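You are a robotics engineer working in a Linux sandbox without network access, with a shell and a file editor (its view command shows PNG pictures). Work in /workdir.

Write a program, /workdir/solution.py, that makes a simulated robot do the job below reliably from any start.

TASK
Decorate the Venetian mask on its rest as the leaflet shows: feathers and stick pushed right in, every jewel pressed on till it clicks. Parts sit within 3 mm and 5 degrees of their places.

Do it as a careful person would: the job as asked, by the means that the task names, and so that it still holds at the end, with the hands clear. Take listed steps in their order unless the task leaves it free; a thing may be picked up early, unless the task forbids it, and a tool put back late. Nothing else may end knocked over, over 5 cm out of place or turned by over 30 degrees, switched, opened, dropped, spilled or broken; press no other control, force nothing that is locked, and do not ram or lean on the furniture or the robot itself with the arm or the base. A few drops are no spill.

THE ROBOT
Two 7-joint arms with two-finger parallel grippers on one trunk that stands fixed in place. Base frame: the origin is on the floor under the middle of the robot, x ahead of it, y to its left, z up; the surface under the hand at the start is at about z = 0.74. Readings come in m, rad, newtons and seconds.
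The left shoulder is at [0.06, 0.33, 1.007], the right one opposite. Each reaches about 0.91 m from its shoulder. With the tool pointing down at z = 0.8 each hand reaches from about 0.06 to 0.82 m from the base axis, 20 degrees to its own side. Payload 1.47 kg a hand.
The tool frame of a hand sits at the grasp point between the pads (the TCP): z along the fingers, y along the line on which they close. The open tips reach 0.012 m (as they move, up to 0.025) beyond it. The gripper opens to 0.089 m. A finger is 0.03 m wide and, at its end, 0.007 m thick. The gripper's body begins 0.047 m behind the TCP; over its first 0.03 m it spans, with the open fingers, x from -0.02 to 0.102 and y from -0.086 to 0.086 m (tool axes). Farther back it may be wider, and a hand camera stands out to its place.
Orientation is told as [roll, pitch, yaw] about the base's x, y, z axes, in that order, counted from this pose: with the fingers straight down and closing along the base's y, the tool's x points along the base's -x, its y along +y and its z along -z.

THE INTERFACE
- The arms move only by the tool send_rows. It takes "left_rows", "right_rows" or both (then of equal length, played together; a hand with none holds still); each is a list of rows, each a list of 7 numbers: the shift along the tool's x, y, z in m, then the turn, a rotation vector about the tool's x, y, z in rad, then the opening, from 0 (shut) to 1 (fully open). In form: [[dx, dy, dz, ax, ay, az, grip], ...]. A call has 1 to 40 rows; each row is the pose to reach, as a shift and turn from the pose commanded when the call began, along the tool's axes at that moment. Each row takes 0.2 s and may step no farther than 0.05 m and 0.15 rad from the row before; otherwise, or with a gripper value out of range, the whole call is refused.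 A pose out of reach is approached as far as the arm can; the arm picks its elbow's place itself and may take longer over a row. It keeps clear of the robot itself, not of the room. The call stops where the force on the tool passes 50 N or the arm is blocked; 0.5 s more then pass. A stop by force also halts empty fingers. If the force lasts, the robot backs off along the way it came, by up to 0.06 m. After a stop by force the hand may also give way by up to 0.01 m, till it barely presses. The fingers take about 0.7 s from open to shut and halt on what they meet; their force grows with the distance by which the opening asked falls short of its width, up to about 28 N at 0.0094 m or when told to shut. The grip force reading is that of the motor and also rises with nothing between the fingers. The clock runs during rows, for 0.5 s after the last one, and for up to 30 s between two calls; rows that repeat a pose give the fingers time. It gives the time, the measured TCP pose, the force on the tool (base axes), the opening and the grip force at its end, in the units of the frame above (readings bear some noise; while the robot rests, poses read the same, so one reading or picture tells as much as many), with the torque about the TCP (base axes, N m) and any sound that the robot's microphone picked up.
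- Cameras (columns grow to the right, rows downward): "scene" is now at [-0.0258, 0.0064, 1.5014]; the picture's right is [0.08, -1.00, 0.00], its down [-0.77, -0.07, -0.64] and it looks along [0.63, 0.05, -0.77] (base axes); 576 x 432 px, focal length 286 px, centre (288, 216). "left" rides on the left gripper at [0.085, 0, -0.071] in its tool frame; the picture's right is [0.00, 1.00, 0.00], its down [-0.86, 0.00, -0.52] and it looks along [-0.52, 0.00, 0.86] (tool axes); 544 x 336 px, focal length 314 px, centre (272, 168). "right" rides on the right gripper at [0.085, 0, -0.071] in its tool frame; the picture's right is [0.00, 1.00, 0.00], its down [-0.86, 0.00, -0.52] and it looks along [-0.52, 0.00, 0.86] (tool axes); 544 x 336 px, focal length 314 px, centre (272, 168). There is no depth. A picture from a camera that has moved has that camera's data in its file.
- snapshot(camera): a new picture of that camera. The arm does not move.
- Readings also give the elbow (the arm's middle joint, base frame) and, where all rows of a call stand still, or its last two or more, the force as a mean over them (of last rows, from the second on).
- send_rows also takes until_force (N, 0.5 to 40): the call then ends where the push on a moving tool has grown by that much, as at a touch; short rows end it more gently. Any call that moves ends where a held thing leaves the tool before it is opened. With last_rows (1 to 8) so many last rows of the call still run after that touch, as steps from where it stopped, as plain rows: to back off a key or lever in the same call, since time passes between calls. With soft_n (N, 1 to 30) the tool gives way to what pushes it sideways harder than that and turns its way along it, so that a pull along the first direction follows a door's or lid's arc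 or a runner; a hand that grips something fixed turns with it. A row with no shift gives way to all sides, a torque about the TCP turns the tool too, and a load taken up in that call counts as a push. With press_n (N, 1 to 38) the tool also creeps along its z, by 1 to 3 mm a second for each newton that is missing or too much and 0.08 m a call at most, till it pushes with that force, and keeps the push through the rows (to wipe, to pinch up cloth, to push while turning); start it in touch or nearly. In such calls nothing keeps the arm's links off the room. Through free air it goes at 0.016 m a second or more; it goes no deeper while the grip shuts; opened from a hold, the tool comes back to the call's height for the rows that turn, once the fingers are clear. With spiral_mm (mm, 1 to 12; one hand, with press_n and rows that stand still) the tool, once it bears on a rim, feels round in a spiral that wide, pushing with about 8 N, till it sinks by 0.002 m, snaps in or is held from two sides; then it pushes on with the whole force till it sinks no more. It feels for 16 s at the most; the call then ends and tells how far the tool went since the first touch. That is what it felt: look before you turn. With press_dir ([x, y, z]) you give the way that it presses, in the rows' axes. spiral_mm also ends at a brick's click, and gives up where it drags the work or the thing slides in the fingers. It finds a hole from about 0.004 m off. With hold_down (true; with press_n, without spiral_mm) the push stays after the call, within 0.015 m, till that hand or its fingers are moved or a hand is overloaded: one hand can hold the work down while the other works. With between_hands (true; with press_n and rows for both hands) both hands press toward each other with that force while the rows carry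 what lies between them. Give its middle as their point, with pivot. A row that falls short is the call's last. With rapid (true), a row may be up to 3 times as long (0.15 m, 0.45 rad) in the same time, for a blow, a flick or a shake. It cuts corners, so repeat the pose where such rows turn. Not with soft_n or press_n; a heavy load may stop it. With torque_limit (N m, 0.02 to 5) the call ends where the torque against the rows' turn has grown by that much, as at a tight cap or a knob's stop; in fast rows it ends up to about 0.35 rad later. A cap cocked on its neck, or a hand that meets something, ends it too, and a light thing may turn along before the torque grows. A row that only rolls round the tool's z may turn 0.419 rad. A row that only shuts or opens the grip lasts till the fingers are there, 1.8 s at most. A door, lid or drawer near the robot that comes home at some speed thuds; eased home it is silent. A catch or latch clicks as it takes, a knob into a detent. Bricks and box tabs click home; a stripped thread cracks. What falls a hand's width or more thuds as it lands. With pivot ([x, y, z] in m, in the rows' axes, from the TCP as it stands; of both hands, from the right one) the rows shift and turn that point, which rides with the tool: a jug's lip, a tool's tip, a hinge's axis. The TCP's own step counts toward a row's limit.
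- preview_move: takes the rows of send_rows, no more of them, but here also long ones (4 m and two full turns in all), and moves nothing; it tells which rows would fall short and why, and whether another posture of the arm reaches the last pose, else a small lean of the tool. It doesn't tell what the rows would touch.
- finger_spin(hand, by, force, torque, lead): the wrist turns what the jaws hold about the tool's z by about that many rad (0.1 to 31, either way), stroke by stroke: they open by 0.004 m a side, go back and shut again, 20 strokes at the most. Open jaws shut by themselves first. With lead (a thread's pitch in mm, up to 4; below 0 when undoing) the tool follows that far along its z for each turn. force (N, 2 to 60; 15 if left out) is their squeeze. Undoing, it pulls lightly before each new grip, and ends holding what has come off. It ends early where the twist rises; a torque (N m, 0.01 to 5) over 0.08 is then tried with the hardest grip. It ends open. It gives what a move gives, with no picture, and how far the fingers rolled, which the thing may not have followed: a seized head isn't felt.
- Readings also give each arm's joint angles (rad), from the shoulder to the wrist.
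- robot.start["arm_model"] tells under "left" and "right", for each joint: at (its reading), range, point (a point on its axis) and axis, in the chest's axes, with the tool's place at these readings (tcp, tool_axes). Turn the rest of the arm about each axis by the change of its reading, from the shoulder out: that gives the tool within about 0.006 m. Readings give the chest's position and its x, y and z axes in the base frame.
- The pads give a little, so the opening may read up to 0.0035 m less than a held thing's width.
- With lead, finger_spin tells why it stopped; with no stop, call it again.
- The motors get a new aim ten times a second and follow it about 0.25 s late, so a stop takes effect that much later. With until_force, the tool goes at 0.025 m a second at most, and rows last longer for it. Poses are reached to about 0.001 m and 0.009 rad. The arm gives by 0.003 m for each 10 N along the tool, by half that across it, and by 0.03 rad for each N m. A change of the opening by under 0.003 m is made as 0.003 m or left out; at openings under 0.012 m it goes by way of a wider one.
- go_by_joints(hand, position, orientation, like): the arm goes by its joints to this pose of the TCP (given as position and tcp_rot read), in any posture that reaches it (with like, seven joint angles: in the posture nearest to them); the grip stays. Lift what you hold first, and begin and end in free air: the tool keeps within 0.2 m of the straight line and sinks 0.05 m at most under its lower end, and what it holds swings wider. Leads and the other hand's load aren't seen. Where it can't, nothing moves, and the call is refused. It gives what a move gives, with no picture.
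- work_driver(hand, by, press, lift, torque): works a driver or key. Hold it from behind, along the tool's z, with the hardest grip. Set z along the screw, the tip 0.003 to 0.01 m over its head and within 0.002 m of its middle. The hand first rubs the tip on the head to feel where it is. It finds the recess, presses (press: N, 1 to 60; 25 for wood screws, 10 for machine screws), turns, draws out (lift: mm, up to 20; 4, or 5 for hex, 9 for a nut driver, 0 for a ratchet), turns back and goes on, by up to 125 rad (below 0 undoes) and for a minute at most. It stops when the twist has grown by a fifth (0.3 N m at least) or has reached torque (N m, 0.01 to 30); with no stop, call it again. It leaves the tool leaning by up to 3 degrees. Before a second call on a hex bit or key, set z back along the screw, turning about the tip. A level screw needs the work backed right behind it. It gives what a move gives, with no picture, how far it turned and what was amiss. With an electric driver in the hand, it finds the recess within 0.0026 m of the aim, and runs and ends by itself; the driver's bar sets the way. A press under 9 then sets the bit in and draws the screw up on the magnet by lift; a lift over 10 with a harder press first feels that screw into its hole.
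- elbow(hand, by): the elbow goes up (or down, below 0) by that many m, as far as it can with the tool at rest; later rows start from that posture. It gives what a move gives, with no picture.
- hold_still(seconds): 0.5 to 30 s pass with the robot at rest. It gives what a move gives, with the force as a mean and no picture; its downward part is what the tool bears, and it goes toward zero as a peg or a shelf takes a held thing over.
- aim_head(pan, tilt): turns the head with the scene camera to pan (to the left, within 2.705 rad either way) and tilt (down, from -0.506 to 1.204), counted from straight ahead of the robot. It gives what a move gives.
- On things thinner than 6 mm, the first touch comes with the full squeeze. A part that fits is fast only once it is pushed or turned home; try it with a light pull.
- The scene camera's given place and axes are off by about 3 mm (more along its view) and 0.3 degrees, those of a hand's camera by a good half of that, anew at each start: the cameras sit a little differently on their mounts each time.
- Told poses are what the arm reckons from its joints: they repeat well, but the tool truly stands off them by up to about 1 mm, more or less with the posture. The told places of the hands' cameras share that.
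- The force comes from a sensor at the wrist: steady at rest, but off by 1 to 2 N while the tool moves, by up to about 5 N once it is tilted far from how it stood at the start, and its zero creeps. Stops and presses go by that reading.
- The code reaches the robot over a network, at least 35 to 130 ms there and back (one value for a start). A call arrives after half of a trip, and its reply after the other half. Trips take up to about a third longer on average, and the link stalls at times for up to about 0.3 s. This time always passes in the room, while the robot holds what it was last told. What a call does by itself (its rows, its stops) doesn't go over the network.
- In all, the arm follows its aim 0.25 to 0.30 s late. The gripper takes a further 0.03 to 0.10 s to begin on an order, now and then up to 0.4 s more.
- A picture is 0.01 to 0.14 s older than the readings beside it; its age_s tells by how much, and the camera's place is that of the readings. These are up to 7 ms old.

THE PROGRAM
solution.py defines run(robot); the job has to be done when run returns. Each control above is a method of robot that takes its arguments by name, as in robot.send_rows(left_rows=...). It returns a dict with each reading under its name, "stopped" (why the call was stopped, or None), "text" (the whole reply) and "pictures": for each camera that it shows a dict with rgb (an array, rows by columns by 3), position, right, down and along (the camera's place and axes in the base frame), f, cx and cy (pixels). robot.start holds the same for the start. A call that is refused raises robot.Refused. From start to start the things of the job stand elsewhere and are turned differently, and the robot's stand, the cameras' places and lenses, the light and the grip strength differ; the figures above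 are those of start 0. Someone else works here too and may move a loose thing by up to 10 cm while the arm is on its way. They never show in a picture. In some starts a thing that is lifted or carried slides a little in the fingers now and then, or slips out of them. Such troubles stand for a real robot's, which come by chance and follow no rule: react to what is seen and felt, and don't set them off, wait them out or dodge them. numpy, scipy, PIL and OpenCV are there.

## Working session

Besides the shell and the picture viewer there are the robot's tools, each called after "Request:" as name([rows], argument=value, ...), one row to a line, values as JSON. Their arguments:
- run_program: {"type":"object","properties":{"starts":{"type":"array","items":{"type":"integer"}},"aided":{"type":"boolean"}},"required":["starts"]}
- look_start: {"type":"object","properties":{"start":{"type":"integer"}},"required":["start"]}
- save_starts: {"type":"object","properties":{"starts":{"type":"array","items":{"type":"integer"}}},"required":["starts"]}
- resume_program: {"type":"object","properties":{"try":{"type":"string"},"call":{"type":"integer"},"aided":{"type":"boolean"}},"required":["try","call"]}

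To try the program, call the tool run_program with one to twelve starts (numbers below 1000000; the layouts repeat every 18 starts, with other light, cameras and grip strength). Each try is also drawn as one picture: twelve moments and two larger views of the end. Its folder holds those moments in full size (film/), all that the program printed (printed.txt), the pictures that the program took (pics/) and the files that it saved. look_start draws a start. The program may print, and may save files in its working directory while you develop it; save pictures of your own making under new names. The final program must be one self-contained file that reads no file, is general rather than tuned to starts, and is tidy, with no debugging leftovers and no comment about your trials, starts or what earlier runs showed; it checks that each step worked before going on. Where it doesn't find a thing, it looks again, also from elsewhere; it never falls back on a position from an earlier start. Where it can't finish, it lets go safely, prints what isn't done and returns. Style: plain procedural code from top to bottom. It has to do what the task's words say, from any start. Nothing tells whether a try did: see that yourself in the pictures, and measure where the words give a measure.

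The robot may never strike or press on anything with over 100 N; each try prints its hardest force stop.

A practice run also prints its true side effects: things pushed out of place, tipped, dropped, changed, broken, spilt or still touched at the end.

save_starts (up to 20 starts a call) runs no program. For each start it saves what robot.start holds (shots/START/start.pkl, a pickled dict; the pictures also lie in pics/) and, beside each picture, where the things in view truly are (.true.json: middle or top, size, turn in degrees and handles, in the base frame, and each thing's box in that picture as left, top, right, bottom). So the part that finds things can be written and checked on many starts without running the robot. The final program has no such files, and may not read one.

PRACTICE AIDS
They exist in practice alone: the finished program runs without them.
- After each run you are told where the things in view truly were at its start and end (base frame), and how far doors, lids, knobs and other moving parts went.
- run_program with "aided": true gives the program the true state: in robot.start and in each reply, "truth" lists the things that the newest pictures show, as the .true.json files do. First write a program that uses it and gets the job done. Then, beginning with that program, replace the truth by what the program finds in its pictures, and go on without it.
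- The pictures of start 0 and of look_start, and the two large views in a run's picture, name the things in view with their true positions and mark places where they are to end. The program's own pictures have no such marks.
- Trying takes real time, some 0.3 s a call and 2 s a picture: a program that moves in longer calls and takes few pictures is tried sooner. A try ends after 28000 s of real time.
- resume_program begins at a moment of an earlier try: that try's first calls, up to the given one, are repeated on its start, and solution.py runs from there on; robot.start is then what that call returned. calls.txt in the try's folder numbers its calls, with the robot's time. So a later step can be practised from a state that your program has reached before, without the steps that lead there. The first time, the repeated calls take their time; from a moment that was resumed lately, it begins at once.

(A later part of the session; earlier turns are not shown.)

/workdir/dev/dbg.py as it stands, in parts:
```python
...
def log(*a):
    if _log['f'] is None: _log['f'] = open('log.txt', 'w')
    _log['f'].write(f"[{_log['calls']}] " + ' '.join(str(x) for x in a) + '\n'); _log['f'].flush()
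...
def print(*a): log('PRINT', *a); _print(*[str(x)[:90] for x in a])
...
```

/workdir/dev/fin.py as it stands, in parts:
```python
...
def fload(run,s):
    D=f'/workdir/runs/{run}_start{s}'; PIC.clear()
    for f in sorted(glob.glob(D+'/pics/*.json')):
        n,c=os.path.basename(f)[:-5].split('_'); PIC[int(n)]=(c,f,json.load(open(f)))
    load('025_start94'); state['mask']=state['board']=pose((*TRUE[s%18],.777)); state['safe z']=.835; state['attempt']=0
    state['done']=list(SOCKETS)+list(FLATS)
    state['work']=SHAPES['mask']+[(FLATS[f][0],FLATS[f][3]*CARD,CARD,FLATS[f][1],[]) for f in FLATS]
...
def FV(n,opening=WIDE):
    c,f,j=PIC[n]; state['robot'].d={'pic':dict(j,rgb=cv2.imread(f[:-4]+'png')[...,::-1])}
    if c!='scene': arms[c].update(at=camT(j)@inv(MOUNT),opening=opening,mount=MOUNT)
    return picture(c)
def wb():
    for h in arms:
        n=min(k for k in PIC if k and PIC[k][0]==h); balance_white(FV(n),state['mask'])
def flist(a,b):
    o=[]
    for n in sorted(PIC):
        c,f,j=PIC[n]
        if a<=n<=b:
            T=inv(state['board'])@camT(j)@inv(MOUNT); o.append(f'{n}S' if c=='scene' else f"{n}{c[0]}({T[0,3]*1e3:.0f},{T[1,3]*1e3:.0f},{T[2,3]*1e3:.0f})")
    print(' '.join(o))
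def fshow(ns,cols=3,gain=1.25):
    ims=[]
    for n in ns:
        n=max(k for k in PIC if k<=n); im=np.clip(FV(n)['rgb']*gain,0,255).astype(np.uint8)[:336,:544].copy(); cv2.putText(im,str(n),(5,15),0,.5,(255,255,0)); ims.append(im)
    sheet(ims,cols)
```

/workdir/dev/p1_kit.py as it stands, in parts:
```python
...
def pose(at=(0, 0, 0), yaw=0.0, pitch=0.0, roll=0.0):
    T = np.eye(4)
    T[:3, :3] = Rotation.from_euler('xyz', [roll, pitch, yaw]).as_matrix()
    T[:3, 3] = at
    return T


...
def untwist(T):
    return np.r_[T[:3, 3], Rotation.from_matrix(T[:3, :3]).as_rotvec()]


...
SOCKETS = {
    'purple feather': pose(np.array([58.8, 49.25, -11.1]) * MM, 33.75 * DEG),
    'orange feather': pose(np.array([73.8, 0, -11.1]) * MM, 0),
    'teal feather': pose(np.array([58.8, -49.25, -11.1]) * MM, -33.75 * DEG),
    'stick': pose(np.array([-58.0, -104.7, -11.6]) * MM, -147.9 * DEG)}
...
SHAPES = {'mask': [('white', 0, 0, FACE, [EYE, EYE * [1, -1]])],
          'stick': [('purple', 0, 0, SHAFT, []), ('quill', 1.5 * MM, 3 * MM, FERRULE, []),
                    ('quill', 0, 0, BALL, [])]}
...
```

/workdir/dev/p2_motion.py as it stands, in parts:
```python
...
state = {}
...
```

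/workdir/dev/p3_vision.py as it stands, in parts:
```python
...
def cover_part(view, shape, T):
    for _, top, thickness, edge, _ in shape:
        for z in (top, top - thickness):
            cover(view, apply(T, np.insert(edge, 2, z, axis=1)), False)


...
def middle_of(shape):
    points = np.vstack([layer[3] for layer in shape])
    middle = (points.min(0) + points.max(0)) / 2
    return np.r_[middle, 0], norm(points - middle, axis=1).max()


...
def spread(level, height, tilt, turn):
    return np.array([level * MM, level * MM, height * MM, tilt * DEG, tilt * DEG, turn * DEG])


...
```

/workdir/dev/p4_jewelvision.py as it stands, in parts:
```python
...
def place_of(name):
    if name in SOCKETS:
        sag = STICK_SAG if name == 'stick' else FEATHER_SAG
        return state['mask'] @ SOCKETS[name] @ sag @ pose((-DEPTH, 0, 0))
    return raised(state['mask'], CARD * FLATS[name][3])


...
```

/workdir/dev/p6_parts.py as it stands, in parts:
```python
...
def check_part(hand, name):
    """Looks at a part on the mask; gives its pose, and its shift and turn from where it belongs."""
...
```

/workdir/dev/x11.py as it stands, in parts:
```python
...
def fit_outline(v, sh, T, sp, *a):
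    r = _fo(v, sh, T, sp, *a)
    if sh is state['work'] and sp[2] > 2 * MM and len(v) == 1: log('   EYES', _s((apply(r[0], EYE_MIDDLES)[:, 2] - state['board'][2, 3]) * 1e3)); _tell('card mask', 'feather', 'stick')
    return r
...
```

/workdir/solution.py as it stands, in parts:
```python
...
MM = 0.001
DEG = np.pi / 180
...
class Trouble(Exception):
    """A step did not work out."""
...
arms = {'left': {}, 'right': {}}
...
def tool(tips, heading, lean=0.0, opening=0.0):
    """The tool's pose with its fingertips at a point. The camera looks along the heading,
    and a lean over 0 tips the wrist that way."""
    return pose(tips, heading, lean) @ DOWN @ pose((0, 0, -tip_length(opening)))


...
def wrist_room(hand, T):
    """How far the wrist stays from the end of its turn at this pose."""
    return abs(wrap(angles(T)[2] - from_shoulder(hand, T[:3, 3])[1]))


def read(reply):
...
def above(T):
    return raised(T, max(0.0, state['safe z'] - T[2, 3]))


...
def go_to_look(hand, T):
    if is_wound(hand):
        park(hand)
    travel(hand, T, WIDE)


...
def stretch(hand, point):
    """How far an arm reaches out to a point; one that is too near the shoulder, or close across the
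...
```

View /workdir/pics/a.png

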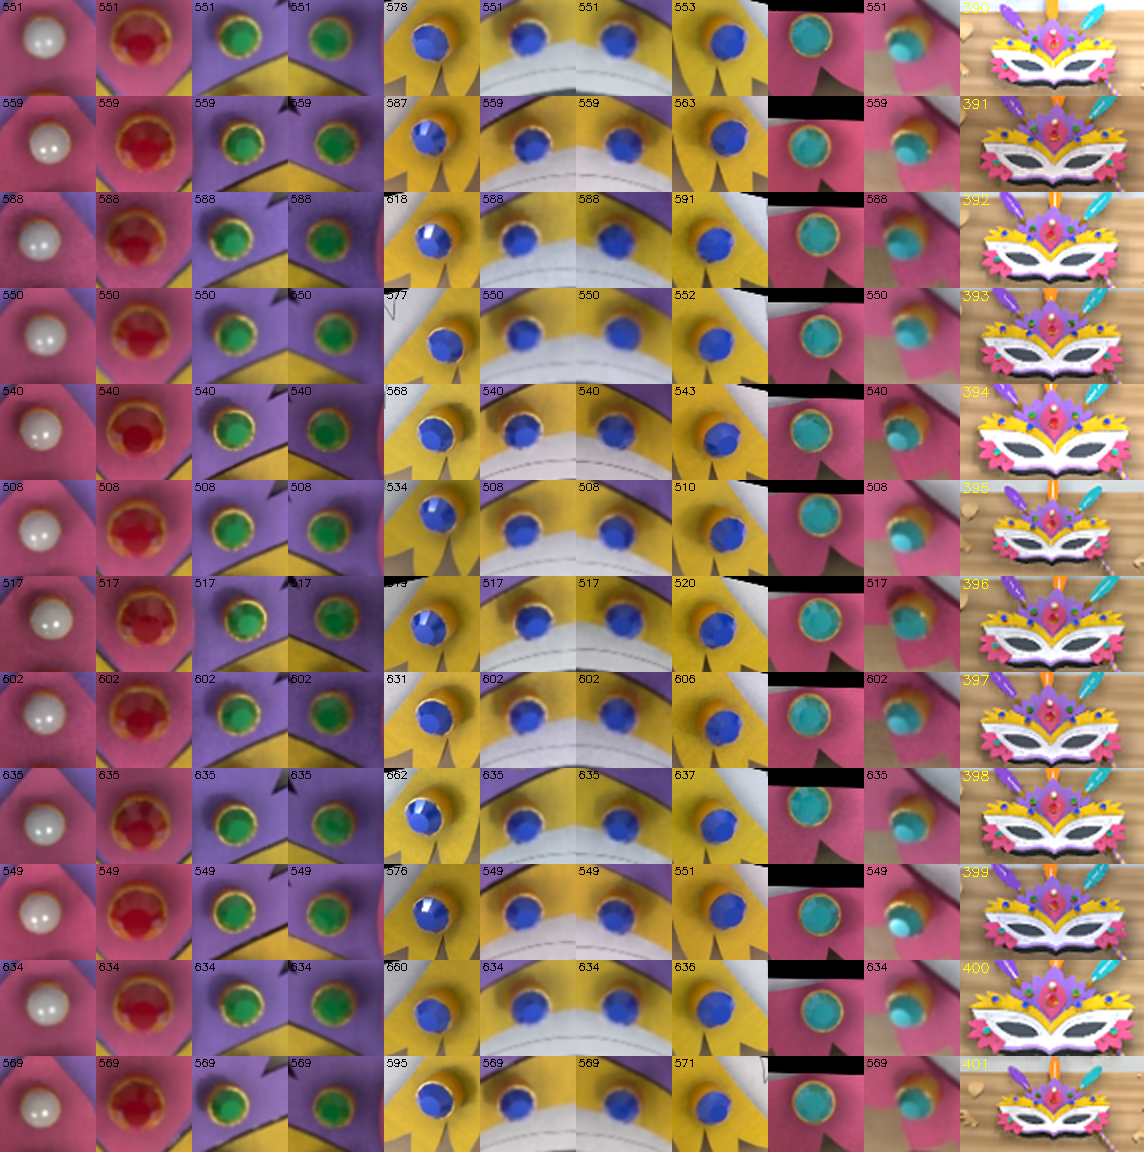

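```bash
cd /workdir/dev; cat fin.py | head -60; cat c93.py; grep -n "def push_home" -A75 p6_parts.py; cat p8_run.py | tail -90
```

```text
# offline harness for final-build runs (told camera poses only): F=fload(run,start); FV(i)
from off import *
import off, json
PIC={}
def fload(run,s):
    D=f'/workdir/runs/{run}_start{s}'; PIC.clear()
    for f in sorted(glob.glob(D+'/pics/*.json')):
        n,c=os.path.basename(f)[:-5].split('_'); PIC[int(n)]=(c,f,json.load(open(f)))
    load('025_start94'); state['mask']=state['board']=pose((*TRUE[s%18],.777)); state['safe z']=.835; state['attempt']=0
    state['done']=list(SOCKETS)+list(FLATS)
    state['work']=SHAPES['mask']+[(FLATS[f][0],FLATS[f][3]*CARD,CARD,FLATS[f][1],[]) for f in FLATS]
def camT(j):
    T=pose(j['position']); T[:3,:3]=Rotation.from_matrix(np.c_[j['right'],j['down'],j['along']]).as_matrix(); return T
def FV(n,opening=WIDE):
    c,f,j=PIC[n]; state['robot'].d={'pic':dict(j,rgb=cv2.imread(f[:-4]+'png')[...,::-1])}
    if c!='scene': arms[c].update(at=camT(j)@inv(MOUNT),opening=opening,mount=MOUNT)
    return picture(c)
def wb():
    for h in arms:
        n=min(k for k in PIC if k and PIC[k][0]==h); balance_white(FV(n),state['mask'])
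def flist(a,b):
    o=[]
    for n in sorted(PIC):
        c,f,j=PIC[n]
        if a<=n<=b:
            T=inv(state['board'])@camT(j)@inv(MOUNT); o.append(f'{n}S' if c=='scene' else f"{n}{c[0]}({T[0,3]*1e3:.0f},{T[1,3]*1e3:.0f},{T[2,3]*1e3:.0f})")
    print(' '.join(o))
def fshow(ns,cols=3,gain=1.25):
    ims=[]
    for n in ns:
        n=max(k for k in PIC if k<=n); im=np.clip(FV(n)['rgb']*gain,0,255).astype(np.uint8)[:336,:544].copy(); cv2.putText(im,str(n),(5,15),0,.5,(255,255,0)); ims.append(im)
    sheet(ims,cols)
from fin import *
def checks(run,s,verbose=True):
    fload(run,s); wb(); out=[]
    ns=[n for n in sorted(PIC) if PIC[n][0]!='scene'][-14:]
    for n in ns:
        c,f,j=PIC[n]; T=inv(state['board'])@camT(j)@inv(MOUNT)
        if T[2,3]>.085: continue
        name=min(SOCKETS,key=lambda r:norm((inv(state['board'])@place_of(r)@pose((.085,0,0)))[:2,3]-T[:2,3]))
        if norm((inv(state['board'])@place_of(name)@pose((.085,0,0)))[:2,3]-T[:2,3])>.03: continue
        v=FV(n); state['mask']=state['board']
        M=fit_outline([v],state['work'],state['board'],spread(4,1,.3,1),(12,8,4,2,2))[0]; state['mask']=M
        w=dict(v,clear=v['clear'].copy()); cover_part(w,state['work'],M)
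        P,sh=fit_outline([w],SHAPES[name],place_of(name),spread(3,.1,.5,2),(12,8,4,2,2))
        mid=pose(middle_of(SHAPES[name])[0]); e=untwist(inv(place_of(name)@mid)@P@mid)
        out.append(f'{n}{c[0]} {name[:4]} {e[0]*1e3:.1f}/{e[1]*1e3:.1f}'); state['mask']=state['board']
    print(s,' | '.join(out))
for s in sys.argv[2:]: checks(sys.argv[1],int(s))
319:def push_home(name):
320-    """Pushes a feather or the stick right in once more, since work on the mask may loosen them.
321-    The jaws shut on the socket's line, which also sets them straight."""
322-    G = place_of(name) @ tool((75 * MM, 0, 0), 0, -10 * DEG)
323-    hand = min(arms, key=lambda h: stretch(h, G[:3, 3]) + 0.1 * (wrist_room(h, G) < 15 * DEG))
324-    go_to_look(hand, above(G))
325-    out, aside = check_part(hand, name)[1][:2]
326-    for force in np.linspace(2.5, 4.5, 6).tolist():
327-        push_in(hand, name, place_of(name) @ pose((out, 0, 0)), force)
328-        out, aside = check_part(hand, name)[1][:2]
329-        if max(out, abs(aside)) < 1.4 * MM:
330-            break
331-    if max(out, abs(aside)) > 2.8 * MM:
332-        raise Trouble('it is not right in')


# ---------------------------------------------------------------- the job

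def persist(step, name):
    """Tries a step several times, letting go safely and looking anew after each failure; tells
    whether it worked."""
    state.update({'bad grips': [], 'searches': 0})
    for attempt in range(12):
        state['attempt'] = attempt
        try:
            let_go()
            if not state['mask known']:
                prepare()
            elif attempt % 4 == 3:
                seat_mask()
            step(name)
            state['done'].append(name)
            return True
        except (Trouble, state['robot'].Refused) as trouble:
            print(f'{name}: {trouble}')
            hands = [arm['at'][:3, 3] for arm in arms.values()]
            state['ended at'] = min(hands, key=lambda at: at[2])
            state['overviews'].clear()
            state['searches'] += isinstance(trouble, NotFound)
            if state['searches'] == 3:
                break
    return False


def run(robot):
    """Goes through the stages. Sliding the mask back onto its rest, if that is needed, shakes the
    feathers and the stick out a little."""
    begin(robot)
    seat, undone = ('check the seat of the', lambda _: seat_mask(), ['mask']), []
    for words, step, names in (('put in the', insert_rod, SOCKETS), seat,
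                               ('push in again the', push_home, state['shaken']),
                               ('lay on the', lay_flat, FLATS),
                               ('set the jewel at the', set_jewel, JEWELS), seat,
                               ('push home the', push_home, SOCKETS)):
        for _ in range(0 if undone else 2):  # A part may come free once the others are in place.
            names = [name for name in names if not persist(step, name)]
        undone += [f'{words} {name}' for name in names]
    with suppress(Trouble, robot.Refused):
        let_go()
        for hand in arms:
            park(hand)
    print('Not done: ' + '; '.join(undone) if undone else 'The mask is decorated.')
```

```bash
cd /workdir/dev; cat > c99.py <<'E'
from fin import *
fload('053',400); wb(); flist(630,700)
fshow([646,648,657,660,669,681])
E
python3 c99.py; ls /workdir/runs/053_start400 /workdir/runs/053_start400/film; cat /workdir/runs/053_start400/printed.txt; tail -60 /workdir/runs/053_start400/calls.txt | cut -c1-170; grep -n "def push_in" -A40 p6_parts.py; grep -n "def check_part" -A25 p*.py
```

```text
634l(2,-2,113) 636l(101,75,57) 646l(120,88,58) 648l(124,-1,57) 657l(146,-2,57) 660r(99,-79,60) 669r(120,-91,58) 671r(-99,-133,59) 681r(-101,-133,58)
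/workdir/runs/053_start400:
calls.txt
film
film.png
pics
printed.txt
solution.py

/workdir/runs/053_start400/film:
00_0s.png
01_32s.png
02_85s.png
03_128s.png
04_183s.png
05_257s.png
06_404s.png
07_557s.png
08_689s.png
09_807s.png
10_996s.png
11_1124s.png
The mask is decorated.
565 1010.0 s send_rows
566 1010.0 s snapshot
567 1011.5 s send_rows
568 1014.0 s send_rows
569 1017.4 s send_rows
570 1018.6 s send_rows
571 1020.2 s send_rows
572 1021.3 s send_rows
573 1022.5 s send_rows
574 1024.9 s send_rows
575 1028.8 s send_rows
576 1030.0 s send_rows
577 1034.4 s send_rows
578 1034.5 s snapshot
579 1040.0 s send_rows
580 1040.1 s snapshot
581 1041.3 s send_rows
582 1043.7 s send_rows
583 1046.3 s send_rows
584 1047.8 s send_rows
585 1049.7 s send_rows
586 1051.0 s send_rows
587 1053.2 s send_rows
588 1054.6 s send_rows
589 1055.0 s snapshot
590 1058.1 s send_rows
591 1058.2 s snapshot
592 1060.7 s send_rows
593 1063.1 s send_rows
594 1065.9 s send_rows
595 1067.2 s send_rows
596 1068.8 s send_rows
597 1070.1 s send_rows
598 1072.3 s send_rows
599 1073.7 s send_rows
600 1073.8 s snapshot
601 1079.5 s send_rows
602 1084.8 s send_rows
603 1084.9 s snapshot
604 1086.0 s send_rows
605 1088.4 s send_rows
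606 1091.2 s send_rows
607 1092.7 s send_rows
608 1094.3 s send_rows
609 1095.5 s send_rows
610 1097.7 s send_rows
611 1099.2 s send_rows
612 1099.3 s snapshot
613 1104.2 s send_rows
614 1104.3 s snapshot
615 1105.6 s send_rows
616 1108.0 s send_rows
617 1110.7 s send_rows
618 1111.9 s send_rows
619 1114.0 s send_rows
620 1115.2 s send_rows
621 1117.5 s send_rows
622 1119.1 s send_rows
623 1119.2 s snapshot
624 1123.9 s send_rows
237:def push_in(hand, name, T, force=2.5):
238-    """Grips a feather or the stick that is in its socket, and pushes till it meets the end."""
239-    if name == 'stick':
240-        grip, width = tool((75 * MM, 0, -5 * MM), 0, 0, 8.5 * MM), 8.5 * MM
241-    else:
242-        grip, width = tool((98 * MM, 0, -4 * MM), 0, -10 * DEG, 28.8 * MM), 28.8 * MM
243-    travel(hand, above(T @ grip), width + 16 * MM)
244-    at = take(hand, T @ grip, width, 8 * MM, 5 * MM)
245-    way = (DEPTH + 9 * MM - depth_in(name, T)) * (state['mask'] @ SOCKETS[name])[:3, 0]
246-    touched = feel(hand, shifted(at, -way), force=force, step=0.8 * MM)
247-    release(hand, 5 * MM)
248-    if not touched:
249-        raise Trouble('it was not felt to reach the end of its socket')
250-
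251-
252-def insert_rod(name):
253-    """Pushes a feather or the stick right into its socket. A feather comes in with its far end
254-    raised, which would else brush the leaflet. It is aimed a little high, since one that comes in
255-    low wedges and levers the mask off its rest."""
256-    if name in state['in socket']:
257-        return push_home(name)
258-    hand, T = find_part(name)
259-    for P in (T, end_for_end(name, T)):  # With its tip in the socket, the stick's ends look alike.
260-        if depth_in(name, P) > 2 * MM and norm((inv(place_of(name)) @ P)[1:3, 3]) < 6 * MM:
261-            push_in(hand, name, P)
262-            state['in socket'].add(name)
263-            return push_home(name)
264-    held = pick_part(hand, name, T)
265-    rise, high = (0, 0) if name == 'stick' else (-7 * DEG, 0.4 * MM)
266-
267-    def way_in(depth, nudge=(0, 0)):
268-        tip = pose((-depth, nudge[1], nudge[0] + high), 0, rise * ramp(depth, 9 * MM, -3 * MM))
269-        return state['mask'] @ SOCKETS[name] @ tip @ inv(held)
270-
271-    def reached():
272-        return depth_in(name, arms[hand]['at'] @ held)
273-
274-    travel(hand, raised(way_in(-3 * MM), 15 * MM))
275-    for count, nudge in enumerate(NUDGES):
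276-        seen = sight(hand, name, held)
277-        if count and norm((seen - held)[:3, 3]) > 2.2 * MM:
p6_parts.py:213:def check_part(hand, name):
p6_parts.py-214-    """Looks at a part on the mask; gives its pose, and its shift and turn from where it belongs."""
p6_parts.py-215-    shape = SHAPES[name]
p6_parts.py-216-    if arms[hand]['grip'] < 1:
p6_parts.py-217-        set_grip(hand, WIDE)
p6_parts.py-218-    view = picture(hand)
p6_parts.py-219-    in_sight = dict(view, clear=view['clear'].copy())
p6_parts.py-220-    if name in SOCKETS:
p6_parts.py-221-        cover_part(in_sight, state['work'], state['mask'])
p6_parts.py-222-    play = spread(3, 0.1, 0.5, 2) if name in SOCKETS else spread(2, 2, 2, 2)
p6_parts.py-223-    T, share = fit_outline([in_sight], shape, place_of(name), play, (12, 8, 4, 2, 2))
p6_parts.py-224-    cover_part(view, shape, T)
p6_parts.py-225-    follow_mask(view)
p6_parts.py-226-    if share < least_share(name):
p6_parts.py-227-        state['in socket'].discard(name)
p6_parts.py-228-        raise Trouble('it is not in its place')
p6_parts.py-229-    middle = pose(middle_of(shape)[0])
p6_parts.py-230-    return T, untwist(inv(place_of(name) @ middle) @ T @ middle)
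p6_parts.py-231-
p6_parts.py-232-
p6_parts.py-233-def depth_in(name, T):
p6_parts.py-234-    return -(inv(state['mask'] @ SOCKETS[name]) @ T)[0, 3]
p6_parts.py-235-
p6_parts.py-236-
p6_parts.py-237-def push_in(hand, name, T, force=2.5):
p6_parts.py-238-    """Grips a feather or the stick that is in its socket, and pushes till it meets the end."""
```

View /workdir/pics/a.png

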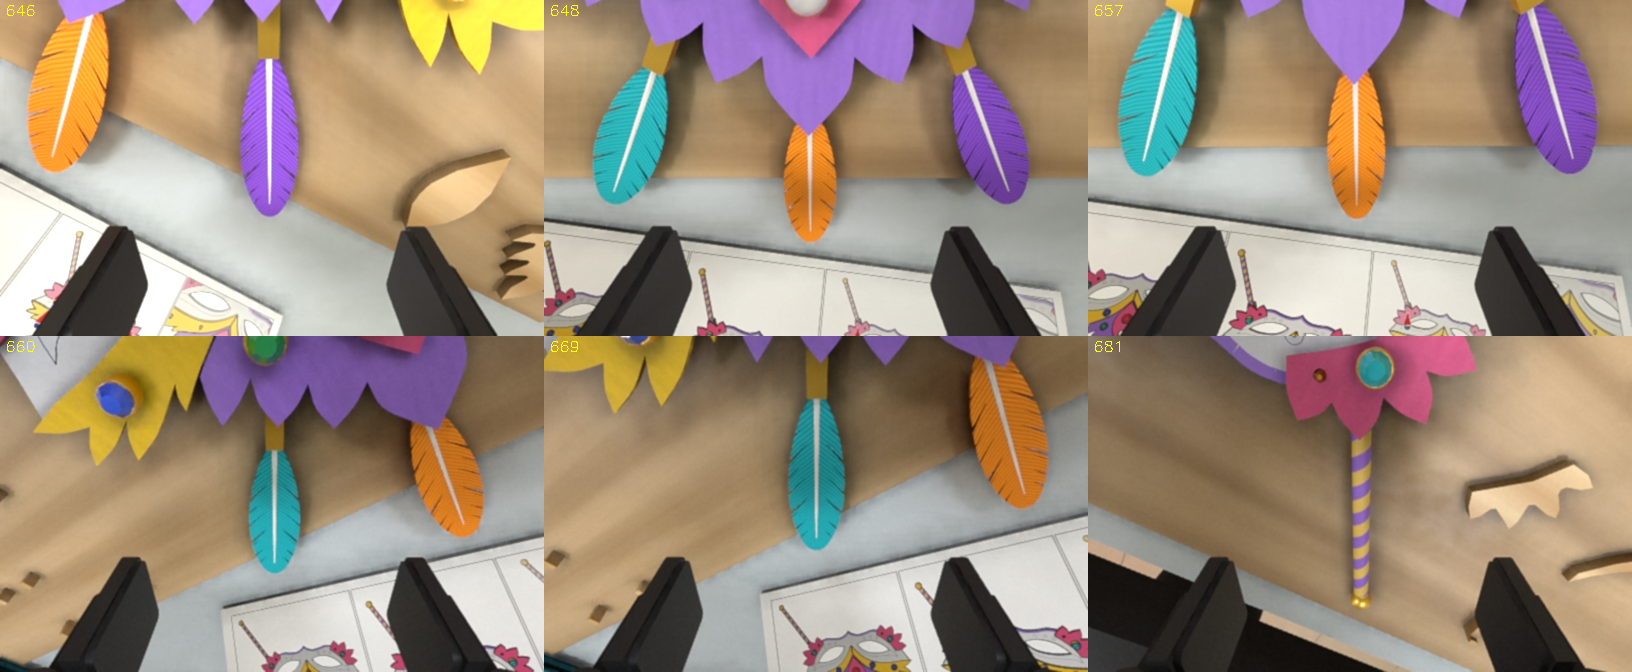

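```bash
cd /workdir/dev; cat > c99.py <<'E'
from fin import *
fload('053',400); wb()
for n in (634,636,646,648,657,660,669,671,681):
    v=FV(n); state['mask']=state['board']
    M=fit_outline([v],state['work'],state['board'],spread(4,1,.3,1),(12,8,4,2,2))[0]; state['mask']=M
    e=untwist(inv(state['board'])@M); s=f'{n} mask {e[0]*1e3:.1f} {e[1]*1e3:.1f} {e[2]*1e3:.1f} {np.degrees(e[5]):.1f}'
    for name in SOCKETS:
        w=dict(v,clear=v['clear'].copy()); cover_part(w,state['work'],M)
        try:
            P,sh=fit_outline([w],SHAPES[name],place_of(name),spread(3,.1,.5,2),(12,8,4,2,2))
        except Exception as x: continue
        mid=pose(middle_of(SHAPES[name])[0]); e=untwist(inv(place_of(name)@mid)@P@mid)
        if sh>.3: s+=f' | {name[:4]} {e[0]*1e3:.1f}/{e[1]*1e3:.1f} sh{sh:.2f}'
    print(s)
a=cv2.imread('/workdir/runs/053_start400/film.png'); print(a.shape)
cv2.imwrite('/workdir/pics/a.png',a[int(a.shape[0]*.5):])
E
python3 c99.py
```

```text
634 mask 1.5 0.1 3.2 -0.0 | purp -0.0/0.9 sh0.75 | teal 0.0/-0.1 sh0.70
636 mask 1.5 -3.4 3.3 0.2 | purp 1.3/2.0 sh0.96 | oran 0.5/-0.5 sh0.90
646 mask 0.4 -3.7 2.9 -0.1 | purp 0.9/-0.2 sh0.94 | oran 1.3/-0.4 sh0.85
648 mask -0.4 -2.9 2.4 -0.7 | purp 0.5/0.8 sh0.93 | oran 1.0/0.1 sh0.93 | teal 1.3/0.8 sh0.92
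657 mask -0.4 -2.8 2.1 -0.7 | purp 0.7/1.1 sh0.91 | oran 1.1/0.3 sh0.92 | teal 1.7/0.7 sh0.88
660 mask 2.5 -2.0 -0.2 -0.4 | oran 0.6/0.0 sh0.91 | teal 1.0/0.5 sh0.97
669 mask 2.5 -1.7 -0.0 -0.5 | oran 0.9/0.1 sh0.91 | teal 0.8/0.5 sh0.95
671 mask 2.3 -4.5 -0.4 -1.6 | stic 3.0/2.4 sh0.43
681 mask 3.1 -4.0 -0.4 -1.9 | stic -0.5/1.7 sh0.46
(1000, 1280, 3)
```

View /workdir/pics/a.png

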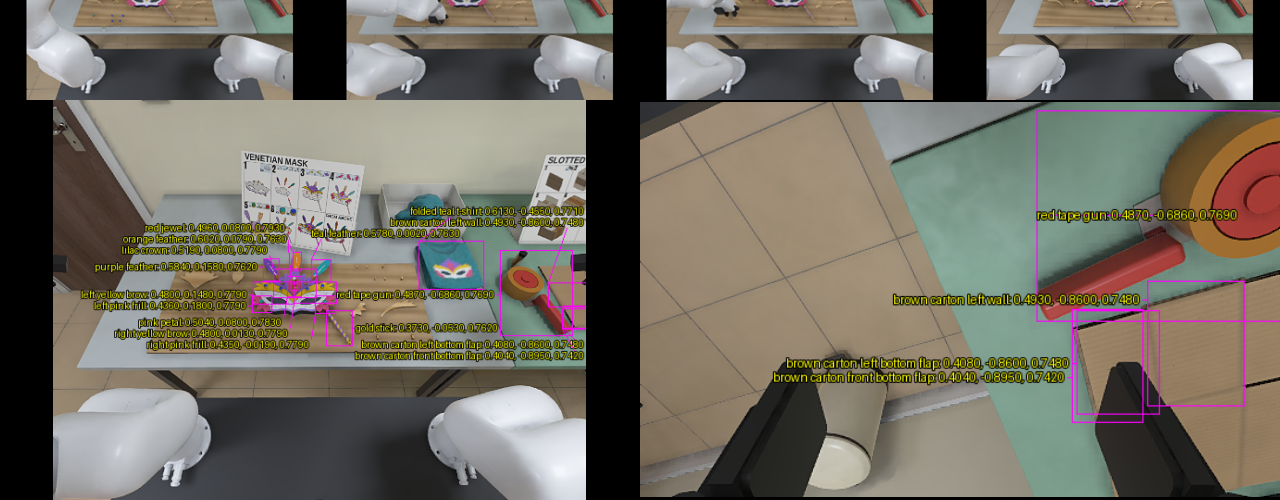

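Request:
look_start(start=400)

```text
t: 0.0
left_position: [0.4051, 0.3198, 1.105]
left_tcp_rot: [0.0, -0.002, -0.002]
left_contact_force: [0.0, 0.0, 0.0]
left_moment: [0.0, 0.0, 0.0]
left_opening: 0.0889
left_grasp_force: 0.0
left_joint angles: [1.379, -0.852, -0.812, 2.023, -0.588, 1.749, -2.489]
left_elbow: [0.0599, 0.5299, 1.2271]
right_position: [0.4468, -0.1195, 1.0248]
right_tcp_rot: [0.0, 0.002, -0.002]
right_contact_force: [0.0, 0.0, 0.0]
right_moment: [0.0, 0.0, 0.0]
right_opening: 0.0889
right_grasp_force: 0.0
right_joint angles: [0.646, -0.129, -0.138, 2.014, -0.017, 1.255, -2.625]
right_elbow: [0.076, -0.327, 1.304]
chest position: [-0.0, -0.0001, 1.007]
chest axes: [[1.0, 0.0, 0.0], [0.0, 1.0, 0.0], [0.0, 0.0, 1.0]]
head pan, tilt: [0.098, 1.021]
pictures: runs/054_start400/pics/000_scene.png, runs/054_start400/pics/000_right.png, runs/054_start400/pics/000_left.png
```

```bash
cd /workdir/dev; grep -n "def seat_mask" -A45 p*.py | cut -d- -f3- | head -70; grep -n "def go_to_look" -A14 p*.py; grep -n "def follow_mask" -A22 p*.py; grep -n "def least_share" -A6 p*.py; grep -n "^SOCKETS" -A8 p*.py; grep -n "def above" -A5 p*.py
```

```text
p5_find.py:68:def seat_mask():
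    """Makes sure that the mask lies down on its rest, and does not ride on the two bosses that fill
    its eyes."""
    hand, level = hand_for(state['mask'][:3, 3]), state['board'][2, 3]
    for _ in range(6):
        go_to_look(hand, state['mask'] @ tool((0, 0, 90 * MM), np.pi))
        M, share = fit_outline([picture(hand)], state['work'], state['mask'], spread(6, 3, 3, 2),
                               (16, 8, 4, 2, 2))
        if share < 0.6:
            state['mask known'] = False
            raise Trouble('the mask is not where it was')
        state['mask'] = pose((*M[:2, 3], level), yaw_of(M))
        if apply(M, EYE_MIDDLES)[:, 2].max() < level + 2.2 * MM:
            break
        slide_mask(hand)
    else:
        raise Trouble('the mask does not go back on its rest')
    if norm((state['mask'] - state['board'])[:3, 3]) > 2.5 * MM:  # The board has been moved.
        state['board'] = state['mask']


def prepare():
    """Finds the mask. The first time, it also makes both hands agree on where it is."""
    state['mask'] = find_mask()
    if state['calibrated']:
        seat_mask()
    else:
        state['board'] = state['mask']
        by_left, by_right = calibrate('left'), calibrate('right')
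        yaw = (yaw_of(by_left) + yaw_of(by_right)) / 2
        state['mask'] = state['board'] = pose(by_right[:3, 3], yaw)
        gap, left = (by_right - by_left)[:3, 3], arms['left']
        left['offset'] = left['offset'] + gap
        left['at'], left['aim'] = shifted(left['at'], gap), shifted(left['aim'], gap)
    state.update({'calibrated': True, 'mask known': True})


def follow_mask(view):
    """Brings the mask's pose up to date. It has some play on its rest, and so have the flat parts
    on their pegs. If it has gone farther, it is off its seat or the board has been moved."""
    if len(match_edges(view, state['work'], state['mask'], 2)) < 25:  # It is hardly in sight.
        return
    for play, reaches in ((1, (4, 2, 2)), (6, (16, 8, 4, 2)), (1, (8, 6))):
        loose = spread(play, 0.01, 0.01, play / 3)
        M, share = fit_outline([view], state['work'], state['mask'], loose, reaches)
        if share > 0.6:
p5_find.py:121:def go_to_look(hand, T):
p5_find.py-122-    if is_wound(hand):
p5_find.py-123-        park(hand)
p5_find.py-124-    travel(hand, T, WIDE)
p5_find.py-125-
p5_find.py-126-
p5_find.py-127-def overview(stand, hand=None):
p5_find.py-128-    T = state['board'] @ tool(np.array(stand) * MM, np.pi, 0, WIDE)
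p5_find.py-129-    hand = hand or hand_for(T[:3, 3], reach=0.62)
p5_find.py-130-    go_to_look(hand, T)
p5_find.py-131-    return picture(hand)
p5_find.py-132-
p5_find.py-133-
p5_find.py-134-def overviews(guess):
p5_find.py-135-    """Pictures of the work area: first those at hand, then new ones. These begin where the last
p5_find.py:105:def follow_mask(view):
p5_find.py-106-    """Brings the mask's pose up to date. It has some play on its rest, and so have the flat parts
p5_find.py-107-    on their pegs. If it has gone farther, it is off its seat or the board has been moved."""
p5_find.py-108-    if len(match_edges(view, state['work'], state['mask'], 2)) < 25:  # It is hardly in sight.
p5_find.py-109-        return
p5_find.py-110-    for play, reaches in ((1, (4, 2, 2)), (6, (16, 8, 4, 2)), (1, (8, 6))):
p5_find.py-111-        loose = spread(play, 0.01, 0.01, play / 3)
p5_find.py-112-        M, share = fit_outline([view], state['work'], state['mask'], loose, reaches)
p5_find.py-113-        if share > 0.6:
p5_find.py-114-            break
p5_find.py-115-    if share <= 0.6 or norm((M - state['board'])[:3, 3]) > 3 * MM:
p5_find.py-116-        state['mask known'] = False
p5_find.py-117-        raise Trouble('the mask is not where it was')
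p5_find.py-118-    state['mask'] = M
p5_find.py-119-
p5_find.py-120-
p5_find.py-121-def go_to_look(hand, T):
p5_find.py-122-    if is_wound(hand):
p5_find.py-123-        park(hand)
p5_find.py-124-    travel(hand, T, WIDE)
p5_find.py-125-
p5_find.py-126-
p5_find.py-127-def overview(stand, hand=None):
p6_parts.py:21:def least_share(name):
p6_parts.py-22-    """How much of a part's outline has to fit; stripes and barbs break an outline up."""
p6_parts.py-23-    return 0.3 if name == 'stick' else 0.55 if name in SOCKETS else 0.75
p6_parts.py-24-
p6_parts.py-25-
p6_parts.py-26-def end_for_end(name, T):
p6_parts.py-27-    middle = middle_of(SHAPES[name])[0]
p1_kit.py:149:SOCKETS = {
p1_kit.py-150-    'purple feather': pose(np.array([58.8, 49.25, -11.1]) * MM, 33.75 * DEG),
p1_kit.py-151-    'orange feather': pose(np.array([73.8, 0, -11.1]) * MM, 0),
p1_kit.py-152-    'teal feather': pose(np.array([58.8, -49.25, -11.1]) * MM, -33.75 * DEG),
p1_kit.py-153-    'stick': pose(np.array([-58.0, -104.7, -11.6]) * MM, -147.9 * DEG)}
p1_kit.py-154-
p1_kit.py-155-# Flat parts, drawn where they belong: colour, outline, pegs, layer, and the grip (x, y, heading,
p1_kit.py-156-# width). The grips put one pad along an edge and the other on a point opposite its middle.
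p1_kit.py-157-FLATS = {
p2_motion.py:138:def above(T):
p2_motion.py-139-    return raised(T, max(0.0, state['safe z'] - T[2, 3]))
p2_motion.py-140-
p2_motion.py-141-
p2_motion.py-142-def travel(hand, T, opening=None):
p2_motion.py-143-    """Goes to a pose at a height that clears the mask. The hand turns well in front of the leaflet,
```

```bash
cd /workdir/dev; cat mk.sh; cp p6_parts.py p6_parts.053; cp p8_run.py p8_run.053
python3 - <<'E'
def sub(f,old,new):
    s=open(f).read(); assert s.count(old)==1,(f,s.count(old)); open(f,'w').write(s.replace(old,new))
sub('p6_parts.py','''def push_home(name):
    """Pushes a feather or the stick right in once more, since work on the mask may loosen them.
    The jaws shut on the socket's line, which also sets them straight."""
    G = place_of(name) @ tool((75 * MM, 0, 0), 0, -10 * DEG)
    hand = min(arms, key=lambda h: stretch(h, G[:3, 3]) + 0.1 * (wrist_room(h, G) < 15 * DEG))
    go_to_look(hand, above(G))
    out, aside = check_part(hand, name)[1][:2]
''','''def look_at_rod(name):
    """Gives the hand that looks, and how far out and aside a feather or the stick sits."""
    G = place_of(name) @ tool((75 * MM, 0, 0), 0, -10 * DEG)
    hand = min(arms, key=lambda h: stretch(h, G[:3, 3]) + 0.1 * (wrist_room(h, G) < 15 * DEG))
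    go_to_look(hand, above(G))
    return hand, *check_part(hand, name)[1][:2]


def push_home(name):
    """Pushes a feather or the stick right in once more, since work on the mask may loosen them.
    The jaws shut on the socket's line, which also sets them straight."""
    hand, out, aside = look_at_rod(name)
''')
sub('p6_parts.py','''        raise Trouble('it is not right in')
''','''        raise Trouble('it is not right in')


def keep_rods_home(_):
    """Pushing one feather or the stick may loosen another, so they are looked over till all are
    found right in with nothing touched since."""
    for allowed in (2.0 * MM, 2.4 * MM, 2.8 * MM, 2.8 * MM):
        pushed = False
        for name in reversed(SOCKETS):
            _, out, aside = look_at_rod(name)
            if max(out, abs(aside)) > allowed:
                print(f'{name}: it has come loose')
                push_home(name)
                pushed = True
        if not pushed:
            return
    raise Trouble('they do not stay right in')
''')
sub('p8_run.py','''                               ('push home the', push_home, SOCKETS)):
''','''                               ('push home the', push_home, SOCKETS),
                               ('look over the', keep_rods_home, ['feathers and the stick'])):
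''')
E
./mk.sh final; cp ../solution.py final_055.py; diff final_053.py ../solution.py; python3 -m pyflakes ../solution.py; python3 --version; grep -n "state\['done'\]" ../solution.py; awk 'length>101' ../solution.py | wc -l
python3 - <<'E'
import sys; sys.path.insert(0,'/workdir'); sys.dont_write_bytecode=True
import solution as S, numpy as np
err={n:[.0008,.0005] for n in S.SOCKETS}; err['purple feather']=[.005,-.0034]; log=[]
S.place_of=lambda n:np.eye(4); S.stretch=lambda h,p:0; S.wrist_room=lambda h,G:1; S.go_to_look=lambda h,T:None; S.above=lambda T:T
S.arms.update(left={},right={})
S.check_part=lambda h,n:(log.append('look '+n),np.array(err[n]+[0,0,0,0]))
def pi(h,n,T,f): log.append('push '+n); err[n]=[.0005,.0002]
S.push_in=pi
S.keep_rods_home('x'); print(log)
E
timeout 60 python3 c93.py 053 390 391 392 393 394 395 396 397
```

```text
#!/bin/sh
# mk.sh [extra files]: builds solution.py with debugging; "mk.sh final" builds it without
cd /workdir/dev
if [ "$1" = final ]; then cat p[0-9]_*.py > ../solution.py; else cat p[0-9]_*.py dbg.py "$@" > ../solution.py; fi
python3 lint.py
1824 lines
1430,1432c1430,1431
< def push_home(name):
<     """Pushes a feather or the stick right in once more, since work on the mask may loosen them.
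<     The jaws shut on the socket's line, which also sets them straight."""
---
> def look_at_rod(name):
>     """Gives the hand that looks, and how far out and aside a feather or the stick sits."""
1436c1435,1441
<     out, aside = check_part(hand, name)[1][:2]
---
>     return hand, *check_part(hand, name)[1][:2]
> 
> 
> def push_home(name):
>     """Pushes a feather or the stick right in once more, since work on the mask may loosen them.
>     The jaws shut on the socket's line, which also sets them straight."""
>     hand, out, aside = look_at_rod(name)
Python 3.13.15
632:            + [(place_of(name), FLATS[name][1]) for name in FLATS if name in state['done']])
657:    return [apply(state['mask'], PEGS[peg]) for peg in JEWELS if peg in state['done']]
1691:    side = 1 if peg == 'upper middle' and 'lower middle' in state['done'] else -1
1793:            state['done'].append(name)
0
390 553l purp 0.4/1.2 | 562l purp 0.5/0.5 | 566r oran 0.7/-0.9 | 576r oran 0.3/-0.5 | 578r teal 1.5/-0.8 | 587r teal 1.0/0.3 | 596r teal 1.1/-0.0 | 606r teal 1.0/-0.3 | 615r teal 0.9/-0.6 | 624r teal 0.9/-0.6 | 626r stic 1.9/-0.6 | 636r stic -0.2/-0.5
391 563l purp 1.1/1.2 | 573l purp 0.7/0.1 | 575l oran 0.7/-1.9 | 584l oran 0.6/0.3 | 587r teal 1.1/-2.4 | 597r teal 0.9/-0.2 | 599r stic 3.0/0.3 | 608r stic -0.4/0.4
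392 591l purp 0.7/0.9 | 600l purp 0.2/0.0 | 605l oran -0.0/-0.5 | 615l oran -0.3/-0.1 | 618r teal 0.6/-0.5 | 628r teal 0.8/-0.6 | 630r stic 1.9/0.8 | 639r stic -0.9/0.3
393 552l purp 0.2/-0.8 | 562l purp 0.4/-0.5 | 566r oran 0.6/-1.3 | 575r oran 0.3/-0.2 | 577r teal 1.0/-1.1 | 587r teal 1.1/0.4 | 589r stic 4.0/0.2 | 598r stic 0.2/0.4
394 543l purp 2.0/0.9 | 553l purp 0.7/-0.2 | 557r oran 1.6/-1.6 | 566r oran 0.8/0.0 | 568r teal 1.5/0.6 | 578r teal 1.1/0.1 | 587r teal 1.0/-0.0 | 596r teal 1.0/0.0 | 606r teal 1.0/-0.1 | 615r teal 1.0/0.0 | 624r teal 1.0/0.2 | 626r stic 3.5/0.6 | 636r stic 0.6/0.4
395 510l purp 1.2/1.5 | 520l purp 0.4/0.1 | 522l oran 0.9/-0.9 | 531l oran 0.9/-0.3 | 534r teal 0.9/0.3 | 544r teal 0.8/0.1 | 546r stic 1.7/-1.5 | 555r stic -2.1/-0.9
396 530l purp 0.6/0.1 | 539l purp 0.6/0.3 | 548l purp 0.5/0.2 | 553l oran 1.9/-2.5 | 563l oran 1.1/-0.3 | 574l oran 1.1/-0.1 | 584l oran 1.1/0.3 | 595l oran 1.0/0.1 | 605l oran 0.9/-0.2 | 615l oran 0.8/-0.0 | 619r teal 1.9/-2.0 | 628r teal 0.8/-0.3 | 630r stic 3.6/-1.2 | 639r stic 0.3/-0.1
397 606l purp 1.9/0.2 | 615l purp 0.6/-0.4 | 619r oran 0.8/-1.4 | 628r oran 0.3/-0.4 | 631r teal 1.4/-1.3 | 640r teal 1.0/0.3 | 642r stic 1.1/2.0 | 651r stic -0.6/2.2
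Traceback (most recent call last):
  File "<stdin>", line 23, in <module>
  File "<stdin>", line 2, in sub
AssertionError: ('p6_parts.py', 2)
python3.13: No module named pyflakes
Traceback (most recent call last):
  File "<stdin>", line 9, in <module>
AttributeError: module 'solution' has no attribute 'keep_rods_home'
```

```bash
cd /workdir/dev
python3 - <<'E'
def sub(f,old,new):
    s=open(f).read(); assert s.count(old)==1,(f,s.count(old)); open(f,'w').write(s.replace(old,new))
a='''            break
    if max(out, abs(aside)) > 2.8 * MM:
        raise Trouble('it is not right in')
'''
sub('p6_parts.py',a,a+'''

def keep_rods_home(_):
    """Pushing one feather or the stick may loosen another, so they are looked over till all are
    found right in with nothing touched since."""
    for allowed in (2.2 * MM, 2.5 * MM, 2.8 * MM, 2.8 * MM):
        pushed = False
        for name in reversed(SOCKETS):
            _, out, aside = look_at_rod(name)
            if max(out, abs(aside)) > allowed:
                print(f'{name}: it has come loose')
                push_home(name)
                pushed = True
        if not pushed:
            return
    raise Trouble('they do not stay right in')
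''')
sub('p8_run.py','''                               ('push home the', push_home, SOCKETS)):
''','''                               ('push home the', push_home, SOCKETS),
                               ('look over the', keep_rods_home, ['feathers and the stick'])):
''')
E
./mk.sh final; cp ../solution.py final_055.py; diff final_053.py ../solution.py; grep -n "it is not right in" -B8 ../solution.py | tail -32
python3 - <<'E'
import sys; sys.path.insert(0,'/workdir'); sys.dont_write_bytecode=True
import solution as S, numpy as np
err={n:[.0008,.0005] for n in S.SOCKETS}; err['purple feather']=[.005,-.0034]; log=[]
S.place_of=lambda n:np.eye(4); S.stretch=lambda h,p:0; S.wrist_room=lambda h,G:1; S.go_to_look=lambda h,T:None; S.above=lambda T:T
S.arms.update(left={},right={})
S.check_part=lambda h,n:(log.append('look '+n),np.array(err[n]+[0,0,0,0]))
def pi(h,n,T,f): log.append('push '+n); err[n]=[.0005,.0002]
S.push_in=pi
S.keep_rods_home('x'); print(log)
E
```

```text
1841 lines
1430,1432c1430,1431
< def push_home(name):
<     """Pushes a feather or the stick right in once more, since work on the mask may loosen them.
<     The jaws shut on the socket's line, which also sets them straight."""
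---
> def look_at_rod(name):
>     """Gives the hand that looks, and how far out and aside a feather or the stick sits."""
1436c1435,1441
<     out, aside = check_part(hand, name)[1][:2]
---
>     return hand, *check_part(hand, name)[1][:2]
> 
> 
> def push_home(name):
>     """Pushes a feather or the stick right in once more, since work on the mask may loosen them.
>     The jaws shut on the socket's line, which also sets them straight."""
>     hand, out, aside = look_at_rod(name)
1445a1451,1466
> def keep_rods_home(_):
>     """Pushing one feather or the stick may loosen another, so they are looked over till all are
>     found right in with nothing touched since."""
>     for allowed in (2.2 * MM, 2.5 * MM, 2.8 * MM, 2.8 * MM):
>         pushed = False
>         for name in reversed(SOCKETS):
>             _, out, aside = look_at_rod(name)
>             if max(out, abs(aside)) > allowed:
>                 print(f'{name}: it has come loose')
>                 push_home(name)
>                 pushed = True
>         if not pushed:
>             return
>     raise Trouble('they do not stay right in')
> 
> 
1810c1831,1832
<                                ('push home the', push_home, SOCKETS)):
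---
>                                ('push home the', push_home, SOCKETS),
>                                ('look over the', keep_rods_home, ['feathers and the stick'])):
1395-             raised(way_in(-3 * MM), 15 * MM), step=4 * MM, rest=1)
1396-    else:
1397-        raise Trouble('it does not go into its socket')
1398-    state['in socket'].add(name)
1399-    if reached() < DEPTH - 1.5 * MM:
1400-        feel(hand, way_in(DEPTH + 10 * MM, nudge), force=6)
1401-    release(hand, 5 * MM)
1402-    if check_part(hand, name)[1][0] > 4 * MM:
1403:        raise Trouble('it is not right in')
--
1440-    The jaws shut on the socket's line, which also sets them straight."""
1441-    hand, out, aside = look_at_rod(name)
1442-    for force in np.linspace(2.5, 4.5, 6).tolist():
1443-        push_in(hand, name, place_of(name) @ pose((out, 0, 0)), force)
1444-        out, aside = check_part(hand, name)[1][:2]
1445-        if max(out, abs(aside)) < 1.4 * MM:
1446-            break
1447-    if max(out, abs(aside)) > 2.8 * MM:
1448:        raise Trouble('it is not right in')
purple feather: it has come loose
['look stick', 'look teal feather', 'look orange feather', 'look purple feather', 'look purple feather', 'push purple feather', 'look purple feather', 'look stick', 'look teal feather', 'look orange feather', 'look purple feather']
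```

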